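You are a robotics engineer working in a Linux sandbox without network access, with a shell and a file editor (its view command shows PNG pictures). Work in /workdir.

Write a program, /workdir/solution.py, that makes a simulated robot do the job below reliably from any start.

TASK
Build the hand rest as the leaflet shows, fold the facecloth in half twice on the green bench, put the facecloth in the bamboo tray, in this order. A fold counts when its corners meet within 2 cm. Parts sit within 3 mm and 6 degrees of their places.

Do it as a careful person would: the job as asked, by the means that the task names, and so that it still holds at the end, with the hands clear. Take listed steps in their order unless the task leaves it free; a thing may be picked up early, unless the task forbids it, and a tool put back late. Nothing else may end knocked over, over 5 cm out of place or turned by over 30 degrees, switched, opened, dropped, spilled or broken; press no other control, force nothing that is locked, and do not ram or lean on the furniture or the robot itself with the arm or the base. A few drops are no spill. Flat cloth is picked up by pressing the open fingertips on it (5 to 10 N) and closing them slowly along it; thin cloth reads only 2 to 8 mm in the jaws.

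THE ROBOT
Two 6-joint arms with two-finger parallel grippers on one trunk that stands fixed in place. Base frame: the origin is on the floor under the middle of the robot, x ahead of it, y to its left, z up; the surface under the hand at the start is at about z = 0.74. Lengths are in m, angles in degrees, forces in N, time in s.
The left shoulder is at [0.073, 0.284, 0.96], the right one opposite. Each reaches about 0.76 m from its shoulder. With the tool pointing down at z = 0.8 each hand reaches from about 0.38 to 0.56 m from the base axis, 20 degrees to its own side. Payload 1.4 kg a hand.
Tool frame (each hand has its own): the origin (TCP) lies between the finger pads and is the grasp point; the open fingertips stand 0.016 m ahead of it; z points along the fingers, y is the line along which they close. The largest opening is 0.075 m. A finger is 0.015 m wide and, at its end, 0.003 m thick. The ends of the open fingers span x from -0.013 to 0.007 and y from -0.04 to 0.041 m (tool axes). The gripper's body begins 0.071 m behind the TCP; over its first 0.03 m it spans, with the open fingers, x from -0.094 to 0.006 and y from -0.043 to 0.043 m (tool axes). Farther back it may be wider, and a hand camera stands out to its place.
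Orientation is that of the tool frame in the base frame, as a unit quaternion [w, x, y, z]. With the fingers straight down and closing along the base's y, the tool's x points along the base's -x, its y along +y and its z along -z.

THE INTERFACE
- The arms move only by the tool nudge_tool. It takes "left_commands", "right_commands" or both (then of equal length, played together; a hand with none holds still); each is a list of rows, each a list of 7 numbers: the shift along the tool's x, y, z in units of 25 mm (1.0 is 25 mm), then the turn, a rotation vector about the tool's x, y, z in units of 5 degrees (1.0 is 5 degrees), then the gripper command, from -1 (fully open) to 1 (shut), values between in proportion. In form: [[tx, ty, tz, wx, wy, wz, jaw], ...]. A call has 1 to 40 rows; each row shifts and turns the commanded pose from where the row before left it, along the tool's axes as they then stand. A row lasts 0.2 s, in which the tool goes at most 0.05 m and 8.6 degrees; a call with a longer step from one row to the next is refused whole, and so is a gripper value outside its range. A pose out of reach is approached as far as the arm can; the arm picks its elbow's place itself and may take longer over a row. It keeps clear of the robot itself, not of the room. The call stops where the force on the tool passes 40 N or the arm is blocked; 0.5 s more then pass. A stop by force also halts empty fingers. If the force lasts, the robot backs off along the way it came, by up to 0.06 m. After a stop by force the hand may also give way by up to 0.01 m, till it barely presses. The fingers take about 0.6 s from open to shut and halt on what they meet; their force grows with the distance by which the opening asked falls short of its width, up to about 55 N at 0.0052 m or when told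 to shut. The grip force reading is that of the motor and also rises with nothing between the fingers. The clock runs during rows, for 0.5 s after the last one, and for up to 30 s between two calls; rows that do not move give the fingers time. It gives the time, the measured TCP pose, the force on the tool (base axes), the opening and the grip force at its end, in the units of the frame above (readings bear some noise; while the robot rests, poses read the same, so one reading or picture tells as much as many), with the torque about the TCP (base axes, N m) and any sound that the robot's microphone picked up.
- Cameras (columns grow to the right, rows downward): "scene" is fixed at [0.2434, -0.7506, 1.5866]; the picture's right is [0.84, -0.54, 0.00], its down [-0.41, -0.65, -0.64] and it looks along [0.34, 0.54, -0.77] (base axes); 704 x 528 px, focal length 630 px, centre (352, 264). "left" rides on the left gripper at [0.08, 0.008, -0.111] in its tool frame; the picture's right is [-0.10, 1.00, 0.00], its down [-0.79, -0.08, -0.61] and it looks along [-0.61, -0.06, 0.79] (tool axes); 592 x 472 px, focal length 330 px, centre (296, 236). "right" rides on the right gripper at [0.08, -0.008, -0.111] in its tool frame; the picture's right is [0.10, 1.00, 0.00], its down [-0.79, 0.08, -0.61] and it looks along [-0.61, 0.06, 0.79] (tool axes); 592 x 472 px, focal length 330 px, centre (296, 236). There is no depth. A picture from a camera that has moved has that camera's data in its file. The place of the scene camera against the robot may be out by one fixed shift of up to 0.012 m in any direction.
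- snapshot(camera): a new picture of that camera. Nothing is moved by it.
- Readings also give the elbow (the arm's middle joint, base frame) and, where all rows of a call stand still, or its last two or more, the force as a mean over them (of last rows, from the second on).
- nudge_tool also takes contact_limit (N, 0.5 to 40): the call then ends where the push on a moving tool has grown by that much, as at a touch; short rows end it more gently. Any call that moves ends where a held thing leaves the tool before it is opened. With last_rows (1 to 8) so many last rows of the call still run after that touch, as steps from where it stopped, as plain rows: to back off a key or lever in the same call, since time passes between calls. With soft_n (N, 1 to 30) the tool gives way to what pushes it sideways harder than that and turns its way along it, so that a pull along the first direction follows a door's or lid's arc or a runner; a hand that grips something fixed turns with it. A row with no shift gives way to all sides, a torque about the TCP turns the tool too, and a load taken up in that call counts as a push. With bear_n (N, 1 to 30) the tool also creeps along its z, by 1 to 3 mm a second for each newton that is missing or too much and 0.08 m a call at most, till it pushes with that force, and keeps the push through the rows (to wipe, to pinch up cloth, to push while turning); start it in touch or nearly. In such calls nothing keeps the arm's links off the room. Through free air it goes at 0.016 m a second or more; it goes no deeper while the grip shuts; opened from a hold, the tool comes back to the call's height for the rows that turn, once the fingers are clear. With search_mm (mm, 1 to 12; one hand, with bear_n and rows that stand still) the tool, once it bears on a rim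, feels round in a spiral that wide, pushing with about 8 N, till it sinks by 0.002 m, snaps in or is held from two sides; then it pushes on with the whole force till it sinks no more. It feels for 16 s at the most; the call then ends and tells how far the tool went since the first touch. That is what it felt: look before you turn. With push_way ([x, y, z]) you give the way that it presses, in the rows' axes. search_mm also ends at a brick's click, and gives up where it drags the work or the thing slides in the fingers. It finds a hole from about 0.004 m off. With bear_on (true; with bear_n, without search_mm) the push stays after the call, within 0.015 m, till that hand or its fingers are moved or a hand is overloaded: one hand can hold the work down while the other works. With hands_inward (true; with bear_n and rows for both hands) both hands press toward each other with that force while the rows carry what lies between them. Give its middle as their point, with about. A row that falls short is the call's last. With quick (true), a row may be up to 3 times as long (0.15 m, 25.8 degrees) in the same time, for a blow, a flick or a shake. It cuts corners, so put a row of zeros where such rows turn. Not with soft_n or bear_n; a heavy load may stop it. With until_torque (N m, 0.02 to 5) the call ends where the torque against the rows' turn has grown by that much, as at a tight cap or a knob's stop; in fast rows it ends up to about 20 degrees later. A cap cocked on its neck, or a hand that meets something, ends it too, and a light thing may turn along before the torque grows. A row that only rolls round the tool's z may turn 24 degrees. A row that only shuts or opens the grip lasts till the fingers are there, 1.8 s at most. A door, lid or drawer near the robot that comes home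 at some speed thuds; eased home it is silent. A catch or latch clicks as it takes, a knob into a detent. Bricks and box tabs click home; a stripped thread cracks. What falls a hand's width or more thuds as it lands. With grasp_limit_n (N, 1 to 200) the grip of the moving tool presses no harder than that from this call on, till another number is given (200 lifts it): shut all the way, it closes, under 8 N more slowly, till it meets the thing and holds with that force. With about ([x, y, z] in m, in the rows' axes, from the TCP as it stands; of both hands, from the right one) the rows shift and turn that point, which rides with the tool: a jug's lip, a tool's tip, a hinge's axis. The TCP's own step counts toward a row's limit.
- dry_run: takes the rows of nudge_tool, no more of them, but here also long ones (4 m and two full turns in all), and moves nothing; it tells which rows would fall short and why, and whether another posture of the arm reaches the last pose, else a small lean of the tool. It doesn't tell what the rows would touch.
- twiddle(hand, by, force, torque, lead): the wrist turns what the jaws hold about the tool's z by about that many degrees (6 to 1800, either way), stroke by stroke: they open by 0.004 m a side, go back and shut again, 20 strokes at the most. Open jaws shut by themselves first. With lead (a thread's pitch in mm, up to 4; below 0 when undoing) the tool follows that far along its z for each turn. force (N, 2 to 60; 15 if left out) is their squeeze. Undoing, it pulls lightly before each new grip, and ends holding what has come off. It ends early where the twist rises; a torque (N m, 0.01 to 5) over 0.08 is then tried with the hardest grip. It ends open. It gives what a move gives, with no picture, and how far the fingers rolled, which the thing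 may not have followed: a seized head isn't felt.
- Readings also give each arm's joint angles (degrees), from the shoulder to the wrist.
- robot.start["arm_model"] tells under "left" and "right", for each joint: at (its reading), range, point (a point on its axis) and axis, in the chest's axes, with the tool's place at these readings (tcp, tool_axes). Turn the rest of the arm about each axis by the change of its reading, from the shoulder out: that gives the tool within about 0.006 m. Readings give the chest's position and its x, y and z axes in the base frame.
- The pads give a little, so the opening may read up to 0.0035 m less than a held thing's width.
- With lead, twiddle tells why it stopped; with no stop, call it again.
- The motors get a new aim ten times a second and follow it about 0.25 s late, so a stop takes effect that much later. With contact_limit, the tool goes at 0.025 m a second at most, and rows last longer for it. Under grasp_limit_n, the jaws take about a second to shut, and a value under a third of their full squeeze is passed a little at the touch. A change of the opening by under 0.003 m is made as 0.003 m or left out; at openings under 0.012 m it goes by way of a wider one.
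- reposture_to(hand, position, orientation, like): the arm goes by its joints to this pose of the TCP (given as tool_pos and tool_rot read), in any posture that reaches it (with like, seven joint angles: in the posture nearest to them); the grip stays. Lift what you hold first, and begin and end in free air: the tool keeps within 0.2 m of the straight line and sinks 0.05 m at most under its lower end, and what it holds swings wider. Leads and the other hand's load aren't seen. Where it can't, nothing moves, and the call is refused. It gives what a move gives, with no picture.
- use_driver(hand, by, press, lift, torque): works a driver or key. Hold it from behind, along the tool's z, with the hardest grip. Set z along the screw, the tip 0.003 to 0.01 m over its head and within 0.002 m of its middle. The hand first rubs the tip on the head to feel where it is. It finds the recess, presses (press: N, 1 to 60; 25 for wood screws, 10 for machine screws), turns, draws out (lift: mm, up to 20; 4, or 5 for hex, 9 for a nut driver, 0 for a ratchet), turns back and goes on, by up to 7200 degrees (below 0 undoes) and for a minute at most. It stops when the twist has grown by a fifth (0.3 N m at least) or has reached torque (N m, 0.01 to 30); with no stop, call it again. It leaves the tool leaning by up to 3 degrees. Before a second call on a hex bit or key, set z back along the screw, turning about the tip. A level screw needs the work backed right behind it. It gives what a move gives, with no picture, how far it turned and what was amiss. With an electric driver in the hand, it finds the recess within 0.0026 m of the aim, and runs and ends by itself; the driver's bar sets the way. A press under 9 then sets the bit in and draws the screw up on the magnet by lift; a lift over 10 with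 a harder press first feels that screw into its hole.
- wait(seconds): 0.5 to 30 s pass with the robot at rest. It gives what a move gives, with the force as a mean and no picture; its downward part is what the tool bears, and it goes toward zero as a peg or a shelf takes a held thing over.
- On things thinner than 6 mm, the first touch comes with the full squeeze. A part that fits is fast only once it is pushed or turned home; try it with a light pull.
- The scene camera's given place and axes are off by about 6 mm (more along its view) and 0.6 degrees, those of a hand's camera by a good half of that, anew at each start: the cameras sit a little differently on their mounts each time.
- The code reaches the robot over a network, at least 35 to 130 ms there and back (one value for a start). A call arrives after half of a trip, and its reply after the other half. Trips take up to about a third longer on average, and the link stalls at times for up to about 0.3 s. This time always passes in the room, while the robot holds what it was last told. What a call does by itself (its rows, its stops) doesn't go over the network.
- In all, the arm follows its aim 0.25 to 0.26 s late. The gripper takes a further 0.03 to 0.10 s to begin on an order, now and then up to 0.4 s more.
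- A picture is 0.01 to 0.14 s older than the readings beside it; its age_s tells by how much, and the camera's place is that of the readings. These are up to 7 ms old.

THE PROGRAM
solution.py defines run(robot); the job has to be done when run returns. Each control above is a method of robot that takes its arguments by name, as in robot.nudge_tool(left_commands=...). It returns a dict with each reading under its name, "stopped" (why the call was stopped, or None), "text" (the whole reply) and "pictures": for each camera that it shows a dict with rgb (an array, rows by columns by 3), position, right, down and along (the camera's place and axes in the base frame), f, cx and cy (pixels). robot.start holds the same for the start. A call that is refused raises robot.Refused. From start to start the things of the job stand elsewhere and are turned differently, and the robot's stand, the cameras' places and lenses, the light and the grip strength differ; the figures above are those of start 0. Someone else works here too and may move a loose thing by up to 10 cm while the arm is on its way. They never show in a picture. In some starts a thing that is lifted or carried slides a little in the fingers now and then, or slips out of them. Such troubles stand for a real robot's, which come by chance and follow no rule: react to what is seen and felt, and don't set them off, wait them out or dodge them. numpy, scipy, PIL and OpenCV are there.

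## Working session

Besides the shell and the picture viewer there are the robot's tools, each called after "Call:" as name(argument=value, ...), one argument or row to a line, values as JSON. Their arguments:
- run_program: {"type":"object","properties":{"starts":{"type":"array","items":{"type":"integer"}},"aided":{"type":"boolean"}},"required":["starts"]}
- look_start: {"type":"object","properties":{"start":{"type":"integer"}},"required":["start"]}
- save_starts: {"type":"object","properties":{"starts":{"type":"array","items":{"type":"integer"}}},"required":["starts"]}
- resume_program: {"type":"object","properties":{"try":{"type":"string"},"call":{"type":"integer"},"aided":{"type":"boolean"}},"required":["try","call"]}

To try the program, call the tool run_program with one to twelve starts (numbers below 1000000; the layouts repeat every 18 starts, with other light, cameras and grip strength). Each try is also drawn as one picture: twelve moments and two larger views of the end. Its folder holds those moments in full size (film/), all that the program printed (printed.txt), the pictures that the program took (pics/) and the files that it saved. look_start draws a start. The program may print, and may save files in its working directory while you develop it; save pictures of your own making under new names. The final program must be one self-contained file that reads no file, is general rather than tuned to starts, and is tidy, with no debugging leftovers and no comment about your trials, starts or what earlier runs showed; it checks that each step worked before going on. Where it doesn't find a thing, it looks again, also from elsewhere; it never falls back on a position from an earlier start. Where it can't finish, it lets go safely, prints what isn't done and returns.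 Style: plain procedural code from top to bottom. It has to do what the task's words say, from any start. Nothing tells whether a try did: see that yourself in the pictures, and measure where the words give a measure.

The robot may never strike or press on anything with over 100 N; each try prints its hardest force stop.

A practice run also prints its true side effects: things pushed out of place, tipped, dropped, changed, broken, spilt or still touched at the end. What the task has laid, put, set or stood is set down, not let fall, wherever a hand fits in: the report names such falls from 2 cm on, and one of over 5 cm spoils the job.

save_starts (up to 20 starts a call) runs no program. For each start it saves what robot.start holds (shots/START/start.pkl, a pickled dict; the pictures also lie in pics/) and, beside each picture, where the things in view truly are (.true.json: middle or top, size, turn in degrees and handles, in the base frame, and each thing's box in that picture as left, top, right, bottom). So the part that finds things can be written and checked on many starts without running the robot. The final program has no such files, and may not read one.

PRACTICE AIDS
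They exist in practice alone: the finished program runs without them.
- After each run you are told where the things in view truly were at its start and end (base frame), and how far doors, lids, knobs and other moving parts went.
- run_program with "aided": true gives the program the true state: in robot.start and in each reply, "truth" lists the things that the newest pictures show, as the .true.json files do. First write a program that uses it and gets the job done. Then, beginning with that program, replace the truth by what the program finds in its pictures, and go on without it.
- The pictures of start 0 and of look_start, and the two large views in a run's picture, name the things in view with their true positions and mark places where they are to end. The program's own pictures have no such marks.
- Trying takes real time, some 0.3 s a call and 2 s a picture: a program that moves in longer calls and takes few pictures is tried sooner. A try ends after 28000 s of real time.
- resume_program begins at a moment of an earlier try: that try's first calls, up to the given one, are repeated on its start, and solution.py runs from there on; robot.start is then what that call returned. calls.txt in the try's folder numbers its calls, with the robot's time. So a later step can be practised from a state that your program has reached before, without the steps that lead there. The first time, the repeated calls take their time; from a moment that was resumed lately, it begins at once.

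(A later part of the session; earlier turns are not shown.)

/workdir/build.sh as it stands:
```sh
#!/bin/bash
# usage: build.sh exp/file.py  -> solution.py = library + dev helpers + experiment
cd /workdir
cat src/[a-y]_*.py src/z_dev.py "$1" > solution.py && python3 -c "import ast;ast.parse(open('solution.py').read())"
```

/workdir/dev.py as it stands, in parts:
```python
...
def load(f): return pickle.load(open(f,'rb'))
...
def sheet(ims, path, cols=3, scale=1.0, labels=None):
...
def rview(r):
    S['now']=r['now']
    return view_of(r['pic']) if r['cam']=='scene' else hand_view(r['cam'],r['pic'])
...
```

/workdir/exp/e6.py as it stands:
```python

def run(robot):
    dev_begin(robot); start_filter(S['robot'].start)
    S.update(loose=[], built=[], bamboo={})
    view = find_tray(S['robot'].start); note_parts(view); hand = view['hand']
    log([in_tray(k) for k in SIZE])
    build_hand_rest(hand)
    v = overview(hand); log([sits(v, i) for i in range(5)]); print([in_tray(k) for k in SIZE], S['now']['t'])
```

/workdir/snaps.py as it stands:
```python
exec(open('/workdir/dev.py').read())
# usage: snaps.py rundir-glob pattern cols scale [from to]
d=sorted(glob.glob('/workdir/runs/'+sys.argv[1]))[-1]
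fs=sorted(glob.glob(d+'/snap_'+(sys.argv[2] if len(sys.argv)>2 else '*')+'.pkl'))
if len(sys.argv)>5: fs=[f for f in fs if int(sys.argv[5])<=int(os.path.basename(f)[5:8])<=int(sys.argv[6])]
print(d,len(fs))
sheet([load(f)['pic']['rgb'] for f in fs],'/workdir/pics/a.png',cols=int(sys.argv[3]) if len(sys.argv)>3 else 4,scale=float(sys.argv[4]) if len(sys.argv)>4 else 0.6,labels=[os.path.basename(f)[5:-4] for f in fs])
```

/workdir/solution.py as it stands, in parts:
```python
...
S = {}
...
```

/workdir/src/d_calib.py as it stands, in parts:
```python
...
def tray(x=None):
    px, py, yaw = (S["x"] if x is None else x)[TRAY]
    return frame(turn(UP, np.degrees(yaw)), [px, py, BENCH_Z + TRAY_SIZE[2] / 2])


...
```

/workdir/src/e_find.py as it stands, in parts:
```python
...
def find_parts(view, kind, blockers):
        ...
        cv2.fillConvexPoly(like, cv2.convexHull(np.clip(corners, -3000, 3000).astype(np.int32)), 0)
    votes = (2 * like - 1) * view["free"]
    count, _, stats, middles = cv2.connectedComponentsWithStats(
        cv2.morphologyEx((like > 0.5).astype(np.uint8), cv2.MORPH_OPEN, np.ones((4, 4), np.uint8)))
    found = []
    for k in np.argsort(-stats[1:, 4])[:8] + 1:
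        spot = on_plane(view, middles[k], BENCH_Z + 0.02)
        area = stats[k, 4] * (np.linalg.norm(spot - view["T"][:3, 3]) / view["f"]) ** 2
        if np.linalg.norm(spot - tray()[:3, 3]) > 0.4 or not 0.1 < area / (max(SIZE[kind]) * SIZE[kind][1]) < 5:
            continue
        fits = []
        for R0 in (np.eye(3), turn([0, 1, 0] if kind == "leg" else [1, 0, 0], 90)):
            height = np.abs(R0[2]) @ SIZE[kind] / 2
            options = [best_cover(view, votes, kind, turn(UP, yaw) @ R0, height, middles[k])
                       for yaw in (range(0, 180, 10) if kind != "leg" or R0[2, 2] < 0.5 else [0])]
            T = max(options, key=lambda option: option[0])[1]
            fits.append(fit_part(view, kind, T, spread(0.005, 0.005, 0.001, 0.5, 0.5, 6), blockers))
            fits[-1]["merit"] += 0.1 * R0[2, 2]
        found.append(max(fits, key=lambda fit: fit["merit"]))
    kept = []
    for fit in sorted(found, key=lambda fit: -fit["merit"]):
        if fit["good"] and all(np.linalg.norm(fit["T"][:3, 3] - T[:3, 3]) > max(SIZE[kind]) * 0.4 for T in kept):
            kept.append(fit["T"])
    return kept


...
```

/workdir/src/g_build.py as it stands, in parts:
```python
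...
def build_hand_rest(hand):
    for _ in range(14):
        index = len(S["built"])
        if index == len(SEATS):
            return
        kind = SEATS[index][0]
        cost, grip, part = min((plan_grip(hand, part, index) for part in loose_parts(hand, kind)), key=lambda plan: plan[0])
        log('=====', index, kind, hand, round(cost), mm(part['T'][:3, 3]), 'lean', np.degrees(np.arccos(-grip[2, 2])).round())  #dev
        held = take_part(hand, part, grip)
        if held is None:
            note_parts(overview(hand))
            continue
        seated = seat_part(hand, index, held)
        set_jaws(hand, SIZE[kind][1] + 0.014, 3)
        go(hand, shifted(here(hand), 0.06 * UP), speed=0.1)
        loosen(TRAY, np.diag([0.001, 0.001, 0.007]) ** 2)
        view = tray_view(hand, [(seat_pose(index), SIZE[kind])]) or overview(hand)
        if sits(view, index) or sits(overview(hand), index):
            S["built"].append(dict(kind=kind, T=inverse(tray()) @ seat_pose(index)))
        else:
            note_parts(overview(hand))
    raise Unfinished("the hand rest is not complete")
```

```bash
cd /workdir && python3 - <<'E'
s=open('/workdir/src/g_build.py').read()
s=s.replace("np.degrees(np.arccos(-grip[2, 2])).round()","np.degrees(np.arccos(min(1, -grip[2, 2]))).round()")
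open('/workdir/src/g_build.py','w').write(s)
s=open('/workdir/src/e_find.py').read()
s=s.replace('''        if fit["good"] and all(np''','''        if fit["good"] and fit["share"] + fit["colour"] > 1.25 and all(np''').replace("tray()[:3, 3]) > 0.4 or","tray()[:3, 3]) > 0.33 or")
open('/workdir/src/e_find.py','w').write(s)
E
./build.sh exp/e6.py
```

```text
(no output)
```

Call:
run_program(
  starts=[1,2,3,5,6,8,12,13,14,15,16,17],
  aided=true,
)

```text
start 1: the program ran to its end; ended at 274 s after 173 calls; force stops 0; side effects: none; picture: runs/008_start1/film.png
truly, at the start (base frame, m): walnut bridge middle [0.42, -0.159, 0.756], turned 22.0 degrees; brass leg middle [0.424, -0.308, 0.782], turned -159.0 degrees; brass leg middle [0.508, -0.276, 0.782], turned -159.0 degrees; wrist cushion middle [0.394, -0.251, 0.759], turned 19.0 degrees; wrist cushion middle [0.501, -0.21, 0.759], turned 23.0 degrees; facecloth middle [0.492, 0.267, 0.756], its own corners [[0.464, 0.291, 0.743], [0.378, 0.243, 0.75], [0.595, 0.233, 0.743], [0.546, 0.401, 0.745]], 43% lying open; green bench top [0.527, 0.047, 0.74], turned -90.0 degrees; bamboo tray top [0.44, -0.211, 0.747], turned 21.0 degrees; bamboo tray middle [0.429, -0.182, 0.751], turned 21.0 degrees
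truly, at the end (base frame, m): 
[[], [], []] 273.9

start 2: the program crashed; ended at 240 s after 169 calls; force stops 0; side effects: none; picture: runs/008_start2/film.png
truly, at the start (base frame, m): walnut bridge middle [0.461, -0.262, 0.756], turned 87.0 degrees; brass leg middle [0.598, -0.322, 0.782], turned -94.0 degrees; brass leg middle [0.605, -0.232, 0.782], turned -94.0 degrees; wrist cushion middle [0.534, -0.324, 0.759], turned 84.0 degrees; wrist cushion middle [0.542, -0.211, 0.759], turned 88.0 degrees; facecloth middle [0.556, 0.329, 0.754], its own corners [[0.496, 0.405, 0.743], [0.434, 0.289, 0.753], [0.672, 0.252, 0.743], [0.67, 0.454, 0.746]], 51% lying open; green bench top [0.627, 0.097, 0.74], turned -90.0 degrees; bamboo tray top [0.517, -0.266, 0.747], turned 86.0 degrees; bamboo tray middle [0.486, -0.264, 0.751], turned 86.0 degrees
truly, at the end (base frame, m): walnut bridge middle [0.376, -0.257, 0.816], turned 86.0 degrees; brass leg middle [0.371, -0.326, 0.782], turned -108.0 degrees; brass leg middle [0.381, -0.186, 0.782], turned -66.0 degrees; wrist cushion middle [0.534, -0.324, 0.759], turned 84.0 degrees; wrist cushion middle [0.542, -0.211, 0.759], turned 88.0 degrees; facecloth middle [0.556, 0.329, 0.754], its own corners [[0.496, 0.405, 0.743], [0.434, 0.289, 0.753], [0.672, 0.252, 0.743], [0.67, 0.454, 0.746]], 51% lying open; green bench top [0.627, 0.097, 0.74], turned -90.0 degrees; bamboo tray top [0.517, -0.266, 0.747], turned 86.0 degrees; bamboo tray middle [0.487, -0.264, 0.751], turned 86.0 degrees
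Traceback (most recent call last):
  File "solution.py", line 1237, in run
    build_hand_rest(hand)
    ~~~~~~~~~~~~~~~^^^^^^
  File "solution.py", line 1151, in build_hand_rest
    note_parts(overview(hand))
               ~~~~~~~~^^^^^^
  File "solution.py", line 934, in overview
    return locate_tray(hand, [tray()[:3, 3]])
  File "solution.py", line 906, in locate_tray
    raise Unfinished("the tray was not found")
<run_path>.Unfinished: the tray was not found

start 3: the program ran to its end; ended at 177 s after 121 calls; force stops 0; side effects: none; picture: runs/008_start3/film.png
truly, at the start (base frame, m): walnut bridge middle [0.46, -0.278, 0.756], turned 173.0 degrees; brass leg middle [0.528, -0.144, 0.782], turned -8.0 degrees; brass leg middle [0.439, -0.132, 0.782], turned -8.0 degrees; wrist cushion middle [0.526, -0.209, 0.759], turned 170.0 degrees; wrist cushion middle [0.413, -0.194, 0.759], turned 174.0 degrees; facecloth middle [0.455, 0.152, 0.756], its own corners [[0.399, 0.205, 0.743], [0.347, 0.086, 0.753], [0.584, 0.103, 0.743], [0.496, 0.302, 0.746]], 45% lying open; green bench top [0.527, -0.003, 0.74], turned -90.0 degrees; bamboo tray top [0.467, -0.222, 0.747], turned 172.0 degrees; bamboo tray middle [0.463, -0.252, 0.751], turned 172.0 degrees
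truly, at the end (base frame, m): walnut bridge middle [0.448, -0.363, 0.816], turned 173.0 degrees; brass leg middle [0.518, -0.372, 0.782], turned 41.0 degrees; wrist cushion middle [0.397, -0.356, 0.832], turned 172.0 degrees; wrist cushion middle [0.498, -0.369, 0.832], turned 172.0 degrees; facecloth middle [0.455, 0.152, 0.756], its own corners [[0.399, 0.205, 0.743], [0.347, 0.086, 0.753], [0.584, 0.103, 0.743], [0.496, 0.302, 0.746]], 45% lying open; green bench top [0.527, -0.003, 0.74], turned -90.0 degrees; bamboo tray top [0.467, -0.222, 0.747], turned 172.0 degrees; bamboo tray middle [0.463, -0.253, 0.751], turned 172.0 degrees; hand rest leaflet middle [0.73, -0.192, 0.873], turned -91.0 degrees
[[([69.3, 110.7, 31.0], -71, 0), ([-71.0, 110.2, 31.0], 49, 0)], [([-0.5, 111.0, 65.0], 1, 0)], [([51.0, 111.2, 81.0], 0, 0), ([-50.8, 110.0, 81.0], 0, 0)]] 177.0

start 5: the program ran to its end; ended at 139 s after 104 calls; force stops 0; side effects: none; picture: runs/008_start5/film.png
truly, at the start (base frame, m): walnut bridge middle [0.429, -0.225, 0.756], turned -25.0 degrees; brass leg middle [0.322, -0.329, 0.782], turned 154.0 degrees; brass leg middle [0.403, -0.369, 0.782], turned 154.0 degrees; wrist cushion middle [0.344, -0.269, 0.759], turned -28.0 degrees; wrist cushion middle [0.446, -0.319, 0.759], turned -24.0 degrees; facecloth middle [0.455, 0.301, 0.755], its own corners [[0.412, 0.362, 0.743], [0.335, 0.263, 0.753], [0.56, 0.239, 0.743], [0.562, 0.43, 0.746]], 49% lying open; green bench top [0.577, 0.097, 0.74], turned -90.0 degrees; bamboo tray top [0.404, -0.275, 0.747], turned -26.0 degrees; bamboo tray middle [0.417, -0.247, 0.751], turned -26.0 degrees
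truly, at the end (base frame, m): walnut bridge middle [0.466, -0.147, 0.816], turned -26.0 degrees; brass leg middle [0.403, -0.116, 0.782], turned -177.0 degrees; brass leg middle [0.529, -0.178, 0.782], turned 155.0 degrees; wrist cushion middle [0.417, -0.123, 0.835], turned -25.0 degrees; wrist cushion middle [0.512, -0.169, 0.832], turned -26.0 degrees; facecloth middle [0.455, 0.301, 0.755], its own corners [[0.412, 0.362, 0.743], [0.335, 0.263, 0.753], [0.56, 0.239, 0.743], [0.562, 0.43, 0.746]], 49% lying open; green bench top [0.577, 0.097, 0.74], turned -90.0 degrees; bamboo tray top [0.404, -0.275, 0.747], turned -26.0 degrees; bamboo tray middle [0.417, -0.247, 0.751], turned -26.0 degrees
[[([-70.0, 111.6, 31.0], 29, 0), ([70.4, 111.1, 31.0], 1, 0)], [([0.2, 111.4, 65.0], 0, 0)], [([-54.4, 111.5, 84.0], 1, 4), ([51.2, 111.8, 81.0], 0, 0)]] 138.9

start 6: the program crashed; ended at 158 s after 103 calls; force stops 0; side effects: none; picture: runs/008_start6/film.png
truly, at the start (base frame, m): walnut bridge middle [0.391, -0.43, 0.756], turned 73.0 degrees; brass leg middle [0.51, -0.521, 0.782], turned -108.0 degrees; brass leg middle [0.537, -0.435, 0.782], turned -108.0 degrees; wrist cushion middle [0.447, -0.508, 0.759], turned 70.0 degrees; wrist cushion middle [0.481, -0.399, 0.759], turned 74.0 degrees; facecloth middle [0.457, 0.2, 0.755], its own corners [[0.395, 0.234, 0.743], [0.362, 0.113, 0.755], [0.58, 0.188, 0.743], [0.479, 0.362, 0.746]], 48% lying open; green bench top [0.527, -0.053, 0.74], turned -90.0 degrees; bamboo tray top [0.444, -0.447, 0.747], turned 72.0 degrees; bamboo tray middle [0.415, -0.438, 0.751], turned 72.0 degrees
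truly, at the end (base frame, m): walnut bridge middle [0.308, -0.404, 0.816], turned -108.0 degrees; brass leg middle [0.33, -0.337, 0.782], turned -107.0 degrees; wrist cushion middle [0.447, -0.508, 0.759], turned 70.0 degrees; wrist cushion middle [0.481, -0.399, 0.759], turned 74.0 degrees; facecloth middle [0.457, 0.2, 0.755], its own corners [[0.395, 0.234, 0.743], [0.362, 0.113, 0.755], [0.58, 0.188, 0.743], [0.479, 0.362, 0.746]], 48% lying open; green bench top [0.527, -0.053, 0.74], turned -90.0 degrees; bamboo tray top [0.444, -0.447, 0.747], turned 72.0 degrees; bamboo tray middle [0.415, -0.438, 0.751], turned 72.0 degrees; hand rest leaflet middle [0.709, -0.18, 0.873], turned -91.0 degrees
Traceback (most recent call last):
  File "solution.py", line 1237, in run
    build_hand_rest(hand)
    ~~~~~~~~~~~~~~~^^^^^^
  File "solution.py", line 1147, in build_hand_rest
    cost, grip, part = min((plan_grip(hand, part, index) for part in loose_parts(hand, kind)), key=lambda plan: plan[0])
                                                                     ~~~~~~~~~~~^^^^^^^^^^^^
  File "solution.py", line 954, in loose_parts
    raise Unfinished("no loose %s was found" % kind)
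<run_path>.Unfinished: no loose bridge was found

start 8: the program ran to its end; ended at 176 s after 118 calls; force stops 0; side effects: none; picture: runs/008_start8/film.png
truly, at the start (base frame, m): walnut bridge middle [0.418, -0.187, 0.756], turned -96.0 degrees; brass leg middle [0.284, -0.12, 0.782], turned 83.0 degrees; brass leg middle [0.273, -0.209, 0.782], turned 83.0 degrees; wrist cushion middle [0.348, -0.121, 0.759], turned -99.0 degrees; wrist cushion middle [0.334, -0.234, 0.759], turned -95.0 degrees; facecloth middle [0.488, 0.209, 0.756], its own corners [[0.442, 0.292, 0.743], [0.362, 0.186, 0.757], [0.592, 0.112, 0.743], [0.598, 0.328, 0.746]], 47% lying open; green bench top [0.577, 0.047, 0.74], turned -90.0 degrees; bamboo tray top [0.362, -0.18, 0.747], turned -97.0 degrees; bamboo tray middle [0.393, -0.184, 0.751], turned -97.0 degrees
truly, at the end (base frame, m): walnut bridge middle [0.504, -0.198, 0.816], turned -97.0 degrees; brass leg middle [0.494, -0.268, 0.782], turned 111.0 degrees; brass leg middle [0.512, -0.128, 0.782], turned 39.0 degrees; wrist cushion middle [0.497, -0.248, 0.832], turned -97.0 degrees; wrist cushion middle [0.51, -0.147, 0.832], turned -97.0 degrees; facecloth middle [0.488, 0.209, 0.756], its own corners [[0.442, 0.292, 0.743], [0.362, 0.186, 0.757], [0.592, 0.112, 0.743], [0.598, 0.328, 0.746]], 47% lying open; green bench top [0.577, 0.047, 0.74], turned -90.0 degrees; bamboo tray top [0.362, -0.18, 0.747], turned -97.0 degrees; bamboo tray middle [0.393, -0.184, 0.751], turned -97.0 degrees
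[[([71.1, 110.5, 31.0], 28, 0), ([-70.1, 111.3, 31.0], -44, 0)], [([0.4, 111.9, 65.0], 0, 0)], [([50.8, 111.0, 81.0], 0, 0), ([-51.0, 111.6, 81.0], 0, 0)]] 176.1

start 12: the program ran to its end; ended at 173 s after 128 calls; force stops 0; side effects: none; picture: runs/008_start12/film.png
truly, at the start (base frame, m): walnut bridge middle [0.535, -0.262, 0.756], turned 1.0 degrees; brass leg middle [0.486, -0.403, 0.782], turned -180.0 degrees; brass leg middle [0.576, -0.403, 0.782], turned -180.0 degrees; wrist cushion middle [0.478, -0.339, 0.759], turned -2.0 degrees; wrist cushion middle [0.592, -0.339, 0.759], turned 2.0 degrees; facecloth middle [0.592, 0.169, 0.756], its own corners [[0.55, 0.234, 0.743], [0.471, 0.131, 0.751], [0.702, 0.104, 0.743], [0.695, 0.296, 0.746]], 48% lying open; green bench top [0.627, -0.003, 0.74], turned -90.0 degrees; bamboo tray top [0.535, -0.318, 0.747], turned 0.0 degrees
truly, at the end (base frame, m): walnut bridge middle [0.535, -0.176, 0.816], turned 1.0 degrees; brass leg middle [0.464, -0.177, 0.782], turned 90.0 degrees; brass leg middle [0.604, -0.175, 0.782], turned 151.0 degrees; wrist cushion middle [0.477, -0.177, 0.835], turned 1.0 degrees; wrist cushion middle [0.586, -0.175, 0.832], turned 1.0 degrees; facecloth middle [0.592, 0.169, 0.756], its own corners [[0.55, 0.234, 0.743], [0.471, 0.131, 0.751], [0.702, 0.104, 0.743], [0.695, 0.296, 0.746]], 48% lying open; green bench top [0.627, -0.003, 0.74], turned -90.0 degrees; bamboo tray top [0.535, -0.318, 0.747], turned 0.0 degrees; bamboo tray middle [0.535, -0.287, 0.751], turned 0.0 degrees; hand rest leaflet middle [0.867, -0.154, 0.873], turned -89.0 degrees
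[[([-71.0, 110.0, 31.0], -90, 0), ([69.0, 112.0, 31.0], -29, 0)], [([0.0, 111.0, 65.0], 1, 0)], [([-58.0, 110.0, 84.0], 1, 5), ([51.0, 112.0, 81.0], 1, 0)]] 172.5

start 13: the program ran to its end; ended at 141 s after 105 calls; force stops 0; side effects: none; picture: runs/008_start13/film.png
truly, at the start (base frame, m): walnut bridge middle [0.37, -0.413, 0.756], turned -75.0 degrees; brass leg middle [0.221, -0.399, 0.782], turned 104.0 degrees; brass leg middle [0.242, -0.486, 0.782], turned 104.0 degrees; wrist cushion middle [0.281, -0.377, 0.759], turned -78.0 degrees; wrist cushion middle [0.308, -0.487, 0.759], turned -74.0 degrees; facecloth middle [0.428, 0.211, 0.756], its own corners [[0.361, 0.252, 0.743], [0.33, 0.128, 0.755], [0.55, 0.196, 0.743], [0.456, 0.372, 0.746]], 48% lying open; green bench top [0.528, -0.003, 0.74], turned -90.0 degrees; bamboo tray top [0.315, -0.427, 0.747], turned -76.0 degrees; bamboo tray middle [0.345, -0.42, 0.751], turned -76.0 degrees; hand rest leaflet middle [0.699, -0.156, 0.873], turned -106.0 degrees
truly, at the end (base frame, m): walnut bridge middle [0.453, -0.392, 0.816], turned -76.0 degrees; brass leg middle [0.436, -0.325, 0.782], turned 134.0 degrees; brass leg middle [0.47, -0.461, 0.782], turned 75.0 degrees; wrist cushion middle [0.442, -0.342, 0.832], turned -76.0 degrees; wrist cushion middle [0.466, -0.441, 0.832], turned -76.0 degrees; facecloth middle [0.428, 0.211, 0.756], its own corners [[0.361, 0.252, 0.743], [0.33, 0.128, 0.755], [0.55, 0.196, 0.743], [0.456, 0.372, 0.746]], 48% lying open; green bench top [0.528, -0.003, 0.74], turned -90.0 degrees; bamboo tray top [0.315, -0.427, 0.747], turned -76.0 degrees; bamboo tray middle [0.345, -0.42, 0.751], turned -76.0 degrees
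[[([-70.2, 111.3, 31.0], 30, 0), ([70.0, 111.4, 31.0], -29, 0)], [([-1.0, 111.6, 65.0], 0, 0)], [([-52.2, 113.0, 81.0], 0, 0), ([49.6, 112.3, 81.0], 0, 0)]] 141.3

start 14: the program crashed; ended at 236 s after 163 calls; force stops 0; side effects: none; picture: runs/008_start14/film.png
truly, at the start (base frame, m): walnut bridge middle [0.494, -0.232, 0.756], turned 175.0 degrees; brass leg middle [0.559, -0.098, 0.782], turned -6.0 degrees; brass leg middle [0.47, -0.088, 0.782], turned -6.0 degrees; wrist cushion middle [0.559, -0.162, 0.759], turned 172.0 degrees; wrist cushion middle [0.446, -0.15, 0.759], turned 176.0 degrees; facecloth middle [0.527, 0.176, 0.755], its own corners [[0.461, 0.195, 0.743], [0.442, 0.087, 0.752], [0.649, 0.195, 0.743], [0.519, 0.343, 0.745]], 48% lying open; green bench top [0.628, -0.003, 0.74], turned -90.0 degrees; bamboo tray top [0.5, -0.177, 0.747], turned 174.0 degrees; bamboo tray middle [0.497, -0.207, 0.751], turned 174.0 degrees
truly, at the end (base frame, m): walnut bridge middle [0.485, -0.318, 0.816], turned 174.0 degrees; brass leg middle [0.414, -0.31, 0.782], turned 111.0 degrees; brass leg middle [0.554, -0.326, 0.782], turned 127.0 degrees; wrist cushion middle [0.559, -0.162, 0.759], turned 172.0 degrees; wrist cushion middle [0.446, -0.15, 0.759], turned 176.0 degrees; facecloth middle [0.527, 0.176, 0.755], its own corners [[0.461, 0.195, 0.743], [0.442, 0.087, 0.752], [0.649, 0.195, 0.743], [0.519, 0.343, 0.745]], 48% lying open; green bench top [0.628, -0.003, 0.74], turned -90.0 degrees; bamboo tray top [0.5, -0.177, 0.747], turned 174.0 degrees; bamboo tray middle [0.497, -0.207, 0.751], turned 174.0 degrees; hand rest leaflet middle [0.812, -0.156, 0.873], turned -104.0 degrees
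Traceback (most recent call last):
  File "solution.py", line 1237, in run
    build_hand_rest(hand)
    ~~~~~~~~~~~~~~~^^^^^^
  File "solution.py", line 1162, in build_hand_rest
    raise Unfinished("the hand rest is not complete")
<run_path>.Unfinished: the hand rest is not complete

start 15: the program ran to its end; ended at 188 s after 125 calls; force stops 0; side effects: none; picture: runs/008_start15/film.png
truly, at the start (base frame, m): walnut bridge middle [0.342, -0.323, 0.756], turned -151.0 degrees; brass leg middle [0.321, -0.174, 0.782], turned 28.0 degrees; brass leg middle [0.241, -0.216, 0.782], turned 28.0 degrees; wrist cushion middle [0.357, -0.228, 0.759], turned -154.0 degrees; wrist cushion middle [0.256, -0.281, 0.759], turned -150.0 degrees; facecloth middle [0.472, 0.189, 0.756], its own corners [[0.416, 0.235, 0.743], [0.364, 0.121, 0.757], [0.588, 0.155, 0.743], [0.527, 0.345, 0.746]], 46% lying open; green bench top [0.477, -0.003, 0.74], turned -90.0 degrees; bamboo tray top [0.316, -0.273, 0.747], turned -152.0 degrees; bamboo tray middle [0.33, -0.3, 0.751], turned -152.0 degrees; hand rest leaflet middle [0.669, -0.084, 0.873], turned -91.0 degrees
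truly, at the end (base frame, m): walnut bridge middle [0.382, -0.399, 0.816], turned -152.0 degrees; brass leg middle [0.32, -0.432, 0.782], turned 61.0 degrees; brass leg middle [0.444, -0.367, 0.782], turned 27.0 degrees; wrist cushion middle [0.334, -0.423, 0.838], turned -151.0 degrees; wrist cushion middle [0.427, -0.375, 0.832], turned -152.0 degrees; facecloth middle [0.472, 0.189, 0.756], its own corners [[0.416, 0.235, 0.743], [0.364, 0.121, 0.757], [0.588, 0.155, 0.743], [0.527, 0.345, 0.746]], 46% lying open; green bench top [0.477, -0.003, 0.74], turned -90.0 degrees; bamboo tray top [0.316, -0.273, 0.747], turned -152.0 degrees; bamboo tray middle [0.33, -0.3, 0.751], turned -152.0 degrees
[[([70.8, 111.9, 31.0], 33, 0), ([-69.2, 112.7, 31.0], -1, 0)], [([0.6, 111.8, 65.0], 0, 0)], [([54.2, 110.5, 87.0], 1, 11), ([-50.4, 111.8, 81.0], 0, 0)]] 188.0

start 16: the program ran to its end; ended at 266 s after 162 calls; force stops 0; side effects: none; picture: runs/008_start16/film.png
truly, at the start (base frame, m): walnut bridge middle [0.487, -0.28, 0.756], turned 0.0 degrees; brass leg middle [0.434, -0.42, 0.782], turned 179.0 degrees; brass leg middle [0.524, -0.422, 0.782], turned 179.0 degrees; wrist cushion middle [0.429, -0.356, 0.759], turned -3.0 degrees; wrist cushion middle [0.542, -0.358, 0.759], turned 1.0 degrees; facecloth middle [0.58, 0.101, 0.755], its own corners [[0.522, 0.155, 0.743], [0.469, 0.034, 0.752], [0.7, 0.062, 0.743], [0.654, 0.25, 0.746]], 48% lying open; green bench top [0.577, -0.053, 0.74], turned -90.0 degrees; bamboo tray top [0.486, -0.336, 0.747], turned -1.0 degrees; bamboo tray middle [0.487, -0.305, 0.751], turned -1.0 degrees
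truly, at the end (base frame, m): walnut bridge middle [0.491, -0.194, 0.816], turned -2.0 degrees; brass leg middle [0.421, -0.192, 0.782], turned 89.0 degrees; brass leg middle [0.561, -0.196, 0.782], turned -103.0 degrees; wrist cushion middle [0.439, -0.192, 0.832], turned -2.0 degrees; wrist cushion middle [0.542, -0.196, 0.832], turned -2.0 degrees; facecloth middle [0.58, 0.101, 0.755], its own corners [[0.522, 0.155, 0.743], [0.469, 0.034, 0.752], [0.7, 0.062, 0.743], [0.654, 0.25, 0.746]], 48% lying open; green bench top [0.577, -0.053, 0.74], turned -90.0 degrees; bamboo tray top [0.487, -0.336, 0.747], turned -2.0 degrees; bamboo tray middle [0.487, -0.305, 0.751], turned -2.0 degrees; hand rest leaflet middle [0.765, -0.197, 0.873], turned -103.0 degrees
[[([-69.9, 110.6, 31.0], -89, 0), ([70.2, 111.5, 31.0], 79, 180)], [([0.1, 111.1, 65.0], 0, 0)], [([-51.9, 111.3, 81.0], 0, 0), ([51.2, 110.9, 81.0], 0, 0)]] 265.5

start 17: the program ran to its end; ended at 160 s after 118 calls; force stops 0; side effects: none; picture: runs/008_start17/film.png
truly, at the start (base frame, m): walnut bridge middle [0.53, 0.116, 0.756], turned -45.0 degrees; brass leg middle [0.394, 0.054, 0.782], turned 134.0 degrees; brass leg middle [0.457, -0.011, 0.782], turned 134.0 degrees; wrist cushion middle [0.435, 0.103, 0.759], turned -48.0 degrees; wrist cushion middle [0.515, 0.022, 0.759], turned -44.0 degrees; facecloth middle [0.235, 0.62, 0.755], its own corners [[0.165, 0.575, 0.743], [0.246, 0.496, 0.753], [0.314, 0.724, 0.743], [0.114, 0.746, 0.745]], 50% lying open; green bench top [0.375, 0.512, 0.74], turned -45.0 degrees; bamboo tray top [0.49, 0.077, 0.747], turned -46.0 degrees; hand rest leaflet middle [0.592, 0.516, 0.873], turned -63.0 degrees; bamboo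 tray middle [0.512, 0.098, 0.751], turned -46.0 degrees
truly, at the end (base frame, m): walnut bridge middle [0.593, 0.176, 0.816], turned -46.0 degrees; brass leg middle [0.544, 0.226, 0.782], turned 49.0 degrees; brass leg middle [0.641, 0.126, 0.782], turned 138.0 degrees; wrist cushion middle [0.558, 0.213, 0.832], turned -46.0 degrees; wrist cushion middle [0.628, 0.14, 0.832], turned -46.0 degrees; facecloth middle [0.235, 0.62, 0.755], its own corners [[0.165, 0.575, 0.743], [0.246, 0.496, 0.753], [0.314, 0.724, 0.743], [0.114, 0.746, 0.745]], 50% lying open; green bench top [0.375, 0.512, 0.74], turned -45.0 degrees; bamboo tray top [0.49, 0.077, 0.747], turned -46.0 degrees; bamboo tray middle [0.512, 0.098, 0.751], turned -46.0 degrees; hand rest leaflet middle [0.592, 0.516, 0.873], turned -63.0 degrees
[[([-69.8, 111.9, 31.0], -85, 0), ([69.5, 112.2, 31.0], 4, 0)], [([0.2, 112.4, 65.0], 0, 0)], [([-50.8, 113.0, 81.0], 0, 0), ([50.4, 112.6, 81.0], 0, 0)]] 160.2
```

```bash
cd /workdir && for s in 2 6 14; do echo == $s; grep -A24 "===== 2" runs/008_start$s/log.txt | head -24 | cut -c1-170; done; echo; grep -A25 "===== 3" runs/008_start12/log.txt | cut -c1-170; for s in 1 16 ; do echo == $s; grep "=====\|loose\|locate\|stop=s" runs/008_start$s/log.txt | cut -c1-220; done
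```

```text
== 2
[ 100.8] ===== 2 bridge right 27 [-0.  24.7  6. ] lean 0.0
[ 105.3]   tray 0.97 156
[ 105.3]   part 0.58 273 0.99 [-0.8 -3.1  0.3  0.1 -0.   2. ]
[ 108.5]   tray 0.94 59
[ 108.5]   part 0.51 260 0.97 [-0.1 -0.   0.   0.1  0.2 -0.2]
[ 110.5] closed     r p=[ 0.4674 -0.2638  0.7675] err=[ 0.8 -0.6  2. ] rot=[0.3 0.4 0.1] F=[1.2, 1.4, 1.7] open=0.0498 ff=56.2 stop=None
[ 112.7]   tray 0.97 72
[ 112.7]   hand 0.86 207 0.0 [-1.7 -0.1  0.6  0.4 -0.2  1.6]
[ 112.7]   est [  0.5 112.5  85. ] [([0.0, 114.3, 86.0], -1, 0)]
[ 114.0]   tray 0.97 50
[ 114.0]   hand 0.86 207 0.0 [-0.1  0.   0.1  0.2 -0.   0. ]
[ 114.0]   est [  0.1 109.9  86.6] [([-0.8, 112.2, 88.0], 0, 1)]
[ 115.3]   tray 0.97 49
[ 115.3]   hand 0.86 207 0.0 [-0.1  0.   0.1  0.1 -0.  -0. ]
[ 115.3]   est [  0.5 109.4  85.6] [([0.2, 111.3, 87.0], 0, 1)]
[ 116.5]   over [ 0.   0.2 15.6  0.   0.1  0.1]
[ 118.7] pressed    r p=[ 0.3805 -0.258   0.8262] err=[ 0.3  0.5 14.6] rot=[0.5 0.1 0.3] F=[-0.8, 0.5, 10.3] open=0.0498 ff=55.5 stop=None
[ 118.7]   high -1.6 [ 0.6 -1.2 -1.6 -0.2  0.2  0.1]
[ 123.0]   tray 0.9 96
[ 123.0]   sits 2 0.89 275 0.0 [-0.5 -1.   0.4 -0.1  0.1  0.3] [([-0.8, 111.2, 65.0], 0, 0)]
[ 126.9]   tray 0.83 304
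[ 126.9]   sits 2 0.92 277 0.01 [-0.4 -0.   0.4 -2.  -0.2 -0.1] [([-0.8, 111.2, 65.0], 0, 0)]
[ 128.4]   tray 0.86 294
[ 128.4]   loose [('c', [57.7, -52.7, 7.5], np.float64(1.0)), ('c', [-56.8, -52.6, 7.8], np.float64(1.0))]
== 6
[  78.4] ===== 2 bridge right 27 [-0.1 24.7  6. ] lean 0.0
[  82.2]   tray 0.91 149
[  82.2]   part 0.78 271 0.98 [ 0.8 -0.6 -0.1  0.   0.2  0.3]
[  85.3]   tray 0.97 61
[  85.3]   part 0.78 270 0.87 [-0.3 -1.1 -0.7  0.1  0.3 -0. ]
[  87.1] closed     r p=[ 0.3978 -0.4273  0.7669] err=[ 0.6 -0.1 -4.1] rot=[-0.7  0.1  0. ] F=[0.8, -1.0, 0.4] open=0.0497 ff=49.9 stop=None
[  95.0]   tray 0.98 36
[  95.0]   hand 0.8 231 1.0 [-0.3 -0.1 -0.7  0.3  0.2  0.3]
[  95.0]   est [ -0.6 114.7  83. ] [([-2.0, 116.1, 84.0], 0, 2)]
[  96.3]   tray 0.98 33
[  96.3]   hand 0.82 231 1.0 [ 0.1 -0.  -0.1  0.2  0.  -0. ]
[  96.3]   est [ -0.  109.3  87.2] [([-0.4, 111.3, 88.0], 0, 2)]
[  97.6]   tray 0.98 33
[  97.6]   hand 0.82 232 1.0 [-0.  -0.   0.1  0.1 -0.   0. ]
[  97.6]   est [  1.  110.8  82.9] [([0.2, 112.6, 84.0], 0, 1)]
[  99.0]   over [ 0.4  0.1 15.7  0.2 -0.   0.2]
[ 101.2] pressed    r p=[ 0.3144 -0.407   0.8252] err=[-1.8  0.4  9.4] rot=[ 0.3  0.2 -0. ] F=[-1.8, 2.4, 14.9] open=0.0497 ff=50.4 stop=None
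[ 101.2]   high -1.6 [ 1.1  1.3 -1.6  0.2 -0.2  0.3]
[ 106.0]   tray 0.98 52
[ 106.0]   sits 2 0.82 268 0.0 [-0.5 -0.  -0.3  0.3 -0.5  0.2] [([-0.7, 112.3, 65.0], 0, 0)]
[ 110.3]   tray 0.86 249
[ 110.3]   sits 2 0.9 205 0.0 [ 0.2  1.3  1.3 -0.1  0.8 -0.3] [([-0.7, 112.3, 65.0], 0, 0)]
[ 111.7]   tray 0.86 250
[ 111.7]   loose [('c', [-57.3, -52.6, 7.5], np.float64(1.0)), ('c', [57.1, -53.4, 7.3], np.float64(1.0))]
== 14
[  71.8] ===== 2 bridge right 22 [ 0.1 24.3  5.8] lean 0.0
[  74.2]   tray 0.97 150
[  74.2]   part 0.84 269 0.98 [ 0.6 -0.3  0.1  0.   0.1 -1. ]
[  77.6]   tray 0.96 62
[  77.6]   part 0.81 257 0.95 [-1.2  0.7 -0.4  0.   0.1  0.2]
[  79.7] closed     r p=[ 0.4824 -0.2275  0.7639] err=[ 1.6 -0.3  2.3] rot=[ 0.1 -0.5 -0.3] F=[0.5, 0.0, 1.6] open=0.0498 ff=56.9 stop=None
[  82.0]   tray 0.99 65
[  82.0]   hand 0.78 208 0.0 [-0.4 -0.2 -2.3  0.1 -0.2 -0.1]
[  82.0]   est [ -0.1 107.7  89.1] [([0.9, 106.7, 88.0], 0, 0)]
[  83.4]   tray 0.99 63
[  83.4]   hand 0.78 204 0.0 [-0.   0.  -0.   0.1 -0.1  0. ]
[  83.4]   est [  1.2 110.7  88.1] [([1.4, 110.8, 87.0], 0, 0)]
[  84.7]   tray 0.99 60
[  84.7]   hand 0.79 204 0.0 [-0.   0.   0.1  0.1  0.  -0. ]
[  84.7]   est [ -0.  110.3  86.6] [([0.4, 110.7, 86.0], 0, 0)]
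[  88.5]   over [ 0.2  0.6 12.5  0.  -0.1 -0. ]
[  90.7] pressed    r p=[ 0.4743 -0.3134  0.8235] err=[ 2.   1.5 20. ] rot=[-0.  -0.5 -0.2] F=[1.6, 0.0, 9.6] open=0.0498 ff=57.1 stop=None
[  90.7]   high -0.5 [-0.7  0.6 -0.5 -0.   0.1 -0. ]
[  95.3]   tray 0.98 87
[  95.3]   sits 2 0.86 271 0.0 [ 2.1  1.2  4.9 -0.8 -1.   0.3] [([0.3, 111.6, 65.0], 0, 0)]
[  97.3]   tray 0.9 291
[  97.3]   sits 2 0.89 276 0.23 [-0.9 -0.7  0.2  0.6  0.   0.1] [([0.3, 111.6, 65.0], 0, 0)]
[  98.7]   tray 0.9 306
[  98.7]   loose [('c', [-56.9, -52.1, 7.5], np.float64(1.0)), ('c', [55.9, -52.3, 7.2], np.float64(1.0))]

[ 105.4] ===== 3 cushion right 15 [-56.4 -51.8   7.7] lean 5.0
[ 107.4]   tray 0.88 254
[ 107.4]   part 0.93 86 1.0 [-0.1 -0.2 -0.1  0.   0.1  0.2]
[ 110.5]   tray 0.87 178
[ 110.5]   part 0.82 88 0.98 [ 2.5 -0.1  0.8  0.  -0.1 -0.2]
[ 113.4] closed     r p=[ 0.4824 -0.3305  0.7703] err=[-0.2  1.5 -1.1] rot=[-0.4 -0.1  0. ] F=[-3.4, 0.2, -0.1] open=0.0331 ff=50.5 stop=None
[ 116.5]   tray 0.94 121
[ 116.5]   hand 0.78 50 0.82 [-1.7  0.8  4.5 -0.4 -0.   0.4]
[ 116.5]   bridge 0.91 131 0.0 [ 0.1  0.  -0.1 -0.  -0.   0.1]
[ 116.5]   est [-48.5 109.3  95.5] [([-55.0, 109.0, 100.0], 0, 0), ([57.0, -51.0, 8.0], 2, 0)]
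[ 117.8]   tray 0.92 146
[ 117.8]   hand 0.82 50 0.67 [-0.8  0.1  1.8  0.1 -1.8  0. ]
[ 117.8]   bridge 0.94 130 0.0 [ 0.1  0.2  0.3 -0.  -0.2  0.1]
[ 117.8]   est [-50.3 110.6  94.4] [([-57.0, 110.0, 100.0], 1, 1), ([57.0, -51.0, 8.0], 2, 0)]
[ 119.1]   tray 0.93 137
[ 119.1]   hand 0.87 50 0.82 [-0.8 -0.1  1.8  0.  -2.   0. ]
[ 119.1]   bridge 0.94 131 0.0 [-0.   0.2 -0.2 -0.  -0.   0. ]
[ 119.1]   est [-48.4 110.8  93.9] [([-56.0, 110.0, 102.0], 1, 1), ([57.0, -51.0, 8.0], 2, 0)]
[ 122.7]   over [0.3 0.5 7.4 0.2 0.1 0.1]
[ 124.7] pressed    r p=[ 0.4799 -0.1693  0.8463] err=[-0.1  0.5  8.8] rot=[-0.3 -0.5 -0.1] F=[1.1, -0.1, 6.9] open=0.0331 ff=50.2 stop=None
[ 124.7]   high -4.8 [ 0.8  0.1 -4.8  0.4 -0.7  0.1]
[ 129.1]   tray 0.91 160
[ 129.1]   sits 3 0.76 75 0.78 [-1.9 -0.   3.  -2.   1.4 -0.1] [([-58.0, 111.0, 84.0], 1, 5), ([57.0, -51.0, 8.0], 2, 0)]
[ 129.1] ===== 4 cushion right 35 [ 56.8 -51.8   7.7] lean 25.0
[ 131.5]   tray 0.95 142
[ 131.5]   part 0.85 87 0.98 [ 3.8 -0.2  0.6  0.   0.  -0.2]
== 1
[  13.1] locate right 0.9006398320198059 313 [ 0.4139 -0.1829  0.7503]
[  16.9] locate right 0.952297031879425 423 [ 0.4107 -0.1804  0.7479]
[  16.9]   loose [('l', [39.9, -116.1, 30.9], np.float64(1.0)), ('l', [-49.4, -115.4, 30.7], np.float64(1.0)), ('b', [-0.1, 25.1, 5.6], np.float64(1.0)), ('c', [-56.3, -52.2, 7.4], np.float64(1.0)), ('c', [56.8, -52.0, 7
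[  16.9] ===== 0 leg right 10 [ -49.4 -115.4   30.7] lean 0.0
[  72.8] ===== 1 leg right 14 [  39.9 -116.1   30.9] lean 0.0
[  99.3] ===== 2 bridge right 21 [-0.1 25.1  5.6] lean 0.0
[ 129.6] ===== 3 cushion right 9 [-56.3 -52.2   7.4] lean 0.0
[ 208.7] ===== 4 cushion right 19 [ 56.8 -52.    7.7] lean 5.0
[ 239.7]   loose [('c', [-57.4, 233.7, 1.2], np.float64(1.0))]
[ 239.7] ===== 4 cushion right 22 [-57.4 233.7   1.2] lean 5.0
== 16
[  12.1] locate right 0.9282744526863098 424 [ 0.4822 -0.3004  0.7521]
[  12.1]   loose [('l', [-49.3, -115.4, 30.7], np.float64(1.0)), ('l', [63.7, -122.7, 7.3], np.float64(-0.0)), ('b', [-0.2, 24.8, 5.7], np.float64(1.0)), ('c', [-55.9, -51.9, 7.6], np.float64(1.0)), ('c', [57.8, -51.9, 7
[  12.1] ===== 0 leg right 8 [ -49.3 -115.4   30.7] lean 0.0
[  51.6] pressed    r p=[ 0.4112 -0.1796  0.7977] err=[0. 0. 0.] rot=[0. 0. 0.] F=[0.7, 0.9, -0.6] open=0.0227 ff=52.8 stop=stopped in row 5 (right hand): it sank and bears again, or is held from two sides; the commanded
[  54.5] ===== 1 leg right 232 [  63.7 -122.7    7.3] lean 55.0
[  62.1]   loose [('b', [-0.2, 24.8, 5.9], np.float64(1.0)), ('c', [-55.9, -52.0, 7.5], np.float64(1.0)), ('c', [57.5, -51.9, 7.8], np.float64(1.0))]
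[  64.3]   loose [('b', [-0.0, 25.1, 6.0], np.float64(1.0)), ('c', [-55.5, -51.8, 7.5], np.float64(1.0)), ('c', [57.8, -51.7, 7.9], np.float64(1.0))]
[  67.2]   loose [('b', [0.7, 25.8, 4.6], np.float64(1.0)), ('c', [58.3, -51.0, 7.5], np.float64(1.0)), ('c', [-55.7, -51.0, 7.2], np.float64(1.0))]
[  70.6]   loose [('b', [0.1, 24.3, 5.1], np.float64(1.0)), ('c', [58.6, -52.8, 7.7], np.float64(1.0)), ('c', [-56.0, -53.0, 7.2], np.float64(1.0))]
[  73.6]   loose [('l', [-105.7, -251.7, 0.1], np.float64(0.0)), ('b', [-0.9, 24.5, 6.3], np.float64(1.0)), ('c', [58.0, -52.1, 7.9], np.float64(1.0)), ('c', [-56.6, -52.0, 7.9], np.float64(1.0))]
[  73.6] ===== 1 leg right 114 [-105.7 -251.7    0.1] lean 65.0
[ 120.8] pressed    r p=[ 0.5577 -0.1855  0.8108] err=[0. 0. 0.] rot=[0. 0. 0.] F=[2.2, 3.3, -0.8] open=0.0227 ff=52.5 stop=stopped in row 5 (right hand): it sank and bears again, or is held from two sides; the commanded
[ 123.7] ===== 2 bridge right 21 [-0.9 24.5  6.3] lean 0.0
[ 151.6] ===== 3 cushion right 9 [-56.6 -52.    7.9] lean 0.0
[ 233.7] ===== 4 cushion right 22 [ 58.  -52.1   7.9] lean 10.0
```

```bash
cd /workdir && cat >> dev.py <<'E'
def recall(f):
    """restore the program's state at a snapshot and give the view"""
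    r=load(f); S.update(r['S']); S['truth']=r['truth']; return r,rview(r)
def log(*a): pass
def mm(x): return (np.array(x)*[1000,1000,1000,57.3,57.3,57.3][:len(x)]).round(1)
def in_tray(k): return []
E
cat > /tmp/v.py <<'E'
exec(open('/workdir/dev.py').read())
ims=[]
for s in (12,5,15,3):
    fs=sorted(glob.glob(f'runs/008_start{s}/snap*pkl')); k=[i for i,f in enumerate(fs) if len(load(f)['S']['built'])==3]
    for f in [fs[i] for i in (k[0],k[1],k[3],k[-1])]:
        r,v=recall(f); ims.append(v['rgb'][40:300,180:420])
sheet(ims,'pics/a.png',8,1.0)
E
python3 /tmp/v.py; python3 snaps.py '008_start16' '*' 5 0.6 1 1; cp pics/a.png pics/b.png; python3 /tmp/v.py; grep -A22 "===== 4" runs/008_start1/log.txt | head -20| cut -c1-170; grep -A8 "===== 1" runs/008_start16/log.txt | head -8| cut -c1-170; head -5 runs/008_start16/log.txt | tail -3 | cut -c1-400
```

```text
/workdir/runs/008_start16 1
[ 208.7] ===== 4 cushion right 19 [ 56.8 -52.    7.7] lean 5.0
[ 211.2]   tray 0.96 136
[ 211.2]   part 0.89 86 1.0 [0.1 0.  0.  0.  0.1 1.2]
[ 214.5]   tray 0.96 106
[ 214.5]   part 0.81 86 0.99 [ 3.9  0.   0.8  0.  -0.1 -0.1]
[ 220.3] closed     r p=[ 0.5098 -0.209   0.7703] err=[  2.8  -4.7 -17.3] rot=[ 1.  -0.1  0.8] F=[1.6, 0.1, 0.7] open=0.0331 ff=55.7 stop=None
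[ 223.3]   tray 0.97 88
[ 223.3]   hand 0.8 51 0.85 [0.9 0.9 2.9 0.4 2.3 0.9]
[ 223.3]   bridge 0.49 88 0.26 [ 0.9  1.  -1.  -0.2 -0.9 -0.3]
[ 223.3]   est [58.4 77.5 83.6] [([-50.9, 121.3, 82.0], 0, 7), ([55.7, 78.2, 85.0], -1, 6)]
[ 225.1]   tray 0.98 54
[ 225.1]   hand 0.72 51 0.91 [-0.3 -0.1  0.7 -0.1 -0.4 -0. ]
[ 225.1]   bridge 0.3 80 0.0 [ 1.   0.5 -1.1 -0.2 -0.8 -1. ]
[ 225.1]   est [ 47.5 134.   95.1] [([-58.4, 231.8, 1.0], 15, 180), ([46.0, 132.4, 97.0], -1, 4)]
[ 227.0]   tray 0.96 78
[ 227.0]   hand 0.77 50 0.98 [-1.7 -0.4  4.4  0.1 -4.7 -0.1]
[ 227.0]   bridge 0.49 68 0.0 [ 2.7 -3.6 -1.  -0.1 -0.8 -0.5]
[ 227.0]   est [ 53.  111.7  90. ] [([-58.4, 231.8, 1.0], 15, 180), ([48.5, 112.0, 97.0], -1, 3)]
[ 229.7]   over [ 0.6  0.3  8.7 -0.1 -0.   0.1]
[ 231.7] pressed    r p=[ 0.4432 -0.062   0.8408] err=[-11.1  22.2  11.1] rot=[-4.  -0.4  0.3] F=[-0.2, -0.7, 4.7] open=0.0331 ff=55.5 stop=None
[  54.5] ===== 1 leg right 232 [  63.7 -122.7    7.3] lean 55.0
[  57.4]   tray 0.82 81
[  57.4]   part 0.26 103 -0.11 [ 0.   2.8 -2.6 -1.1  0.  -0. ]
[  62.1]   tray 0.93 361
[  62.1]   loose [('b', [-0.2, 24.8, 5.9], np.float64(1.0)), ('c', [-55.9, -52.0, 7.5], np.float64(1.0)), ('c', [57.5, -51.9, 7.8], np.float64(1.0))]
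[  64.3]   tray 0.92 369
[  64.3]   loose [('b', [-0.0, 25.1, 6.0], np.float64(1.0)), ('c', [-55.5, -51.8, 7.5], np.float64(1.0)), ('c', [57.8, -51.7, 7.9], np.float64(1.0))]
[  67.2]   tray 0.85 393
[  12.1] [[([-51.0, -115.9, 31.0], 0, 0), ([39.0, -116.3, 31.0], 0, 0)], [([-0.4, 25.0, 5.0], 1, 0)], [([-57.1, -52.0, 8.0], -2, 0), ([55.9, -52.0, 8.0], 2, 0)]]
[  12.1] ===== 0 leg right 8 [ -49.3 -115.4   30.7] lean 0.0
[  18.4]   tray 0.85 307
```

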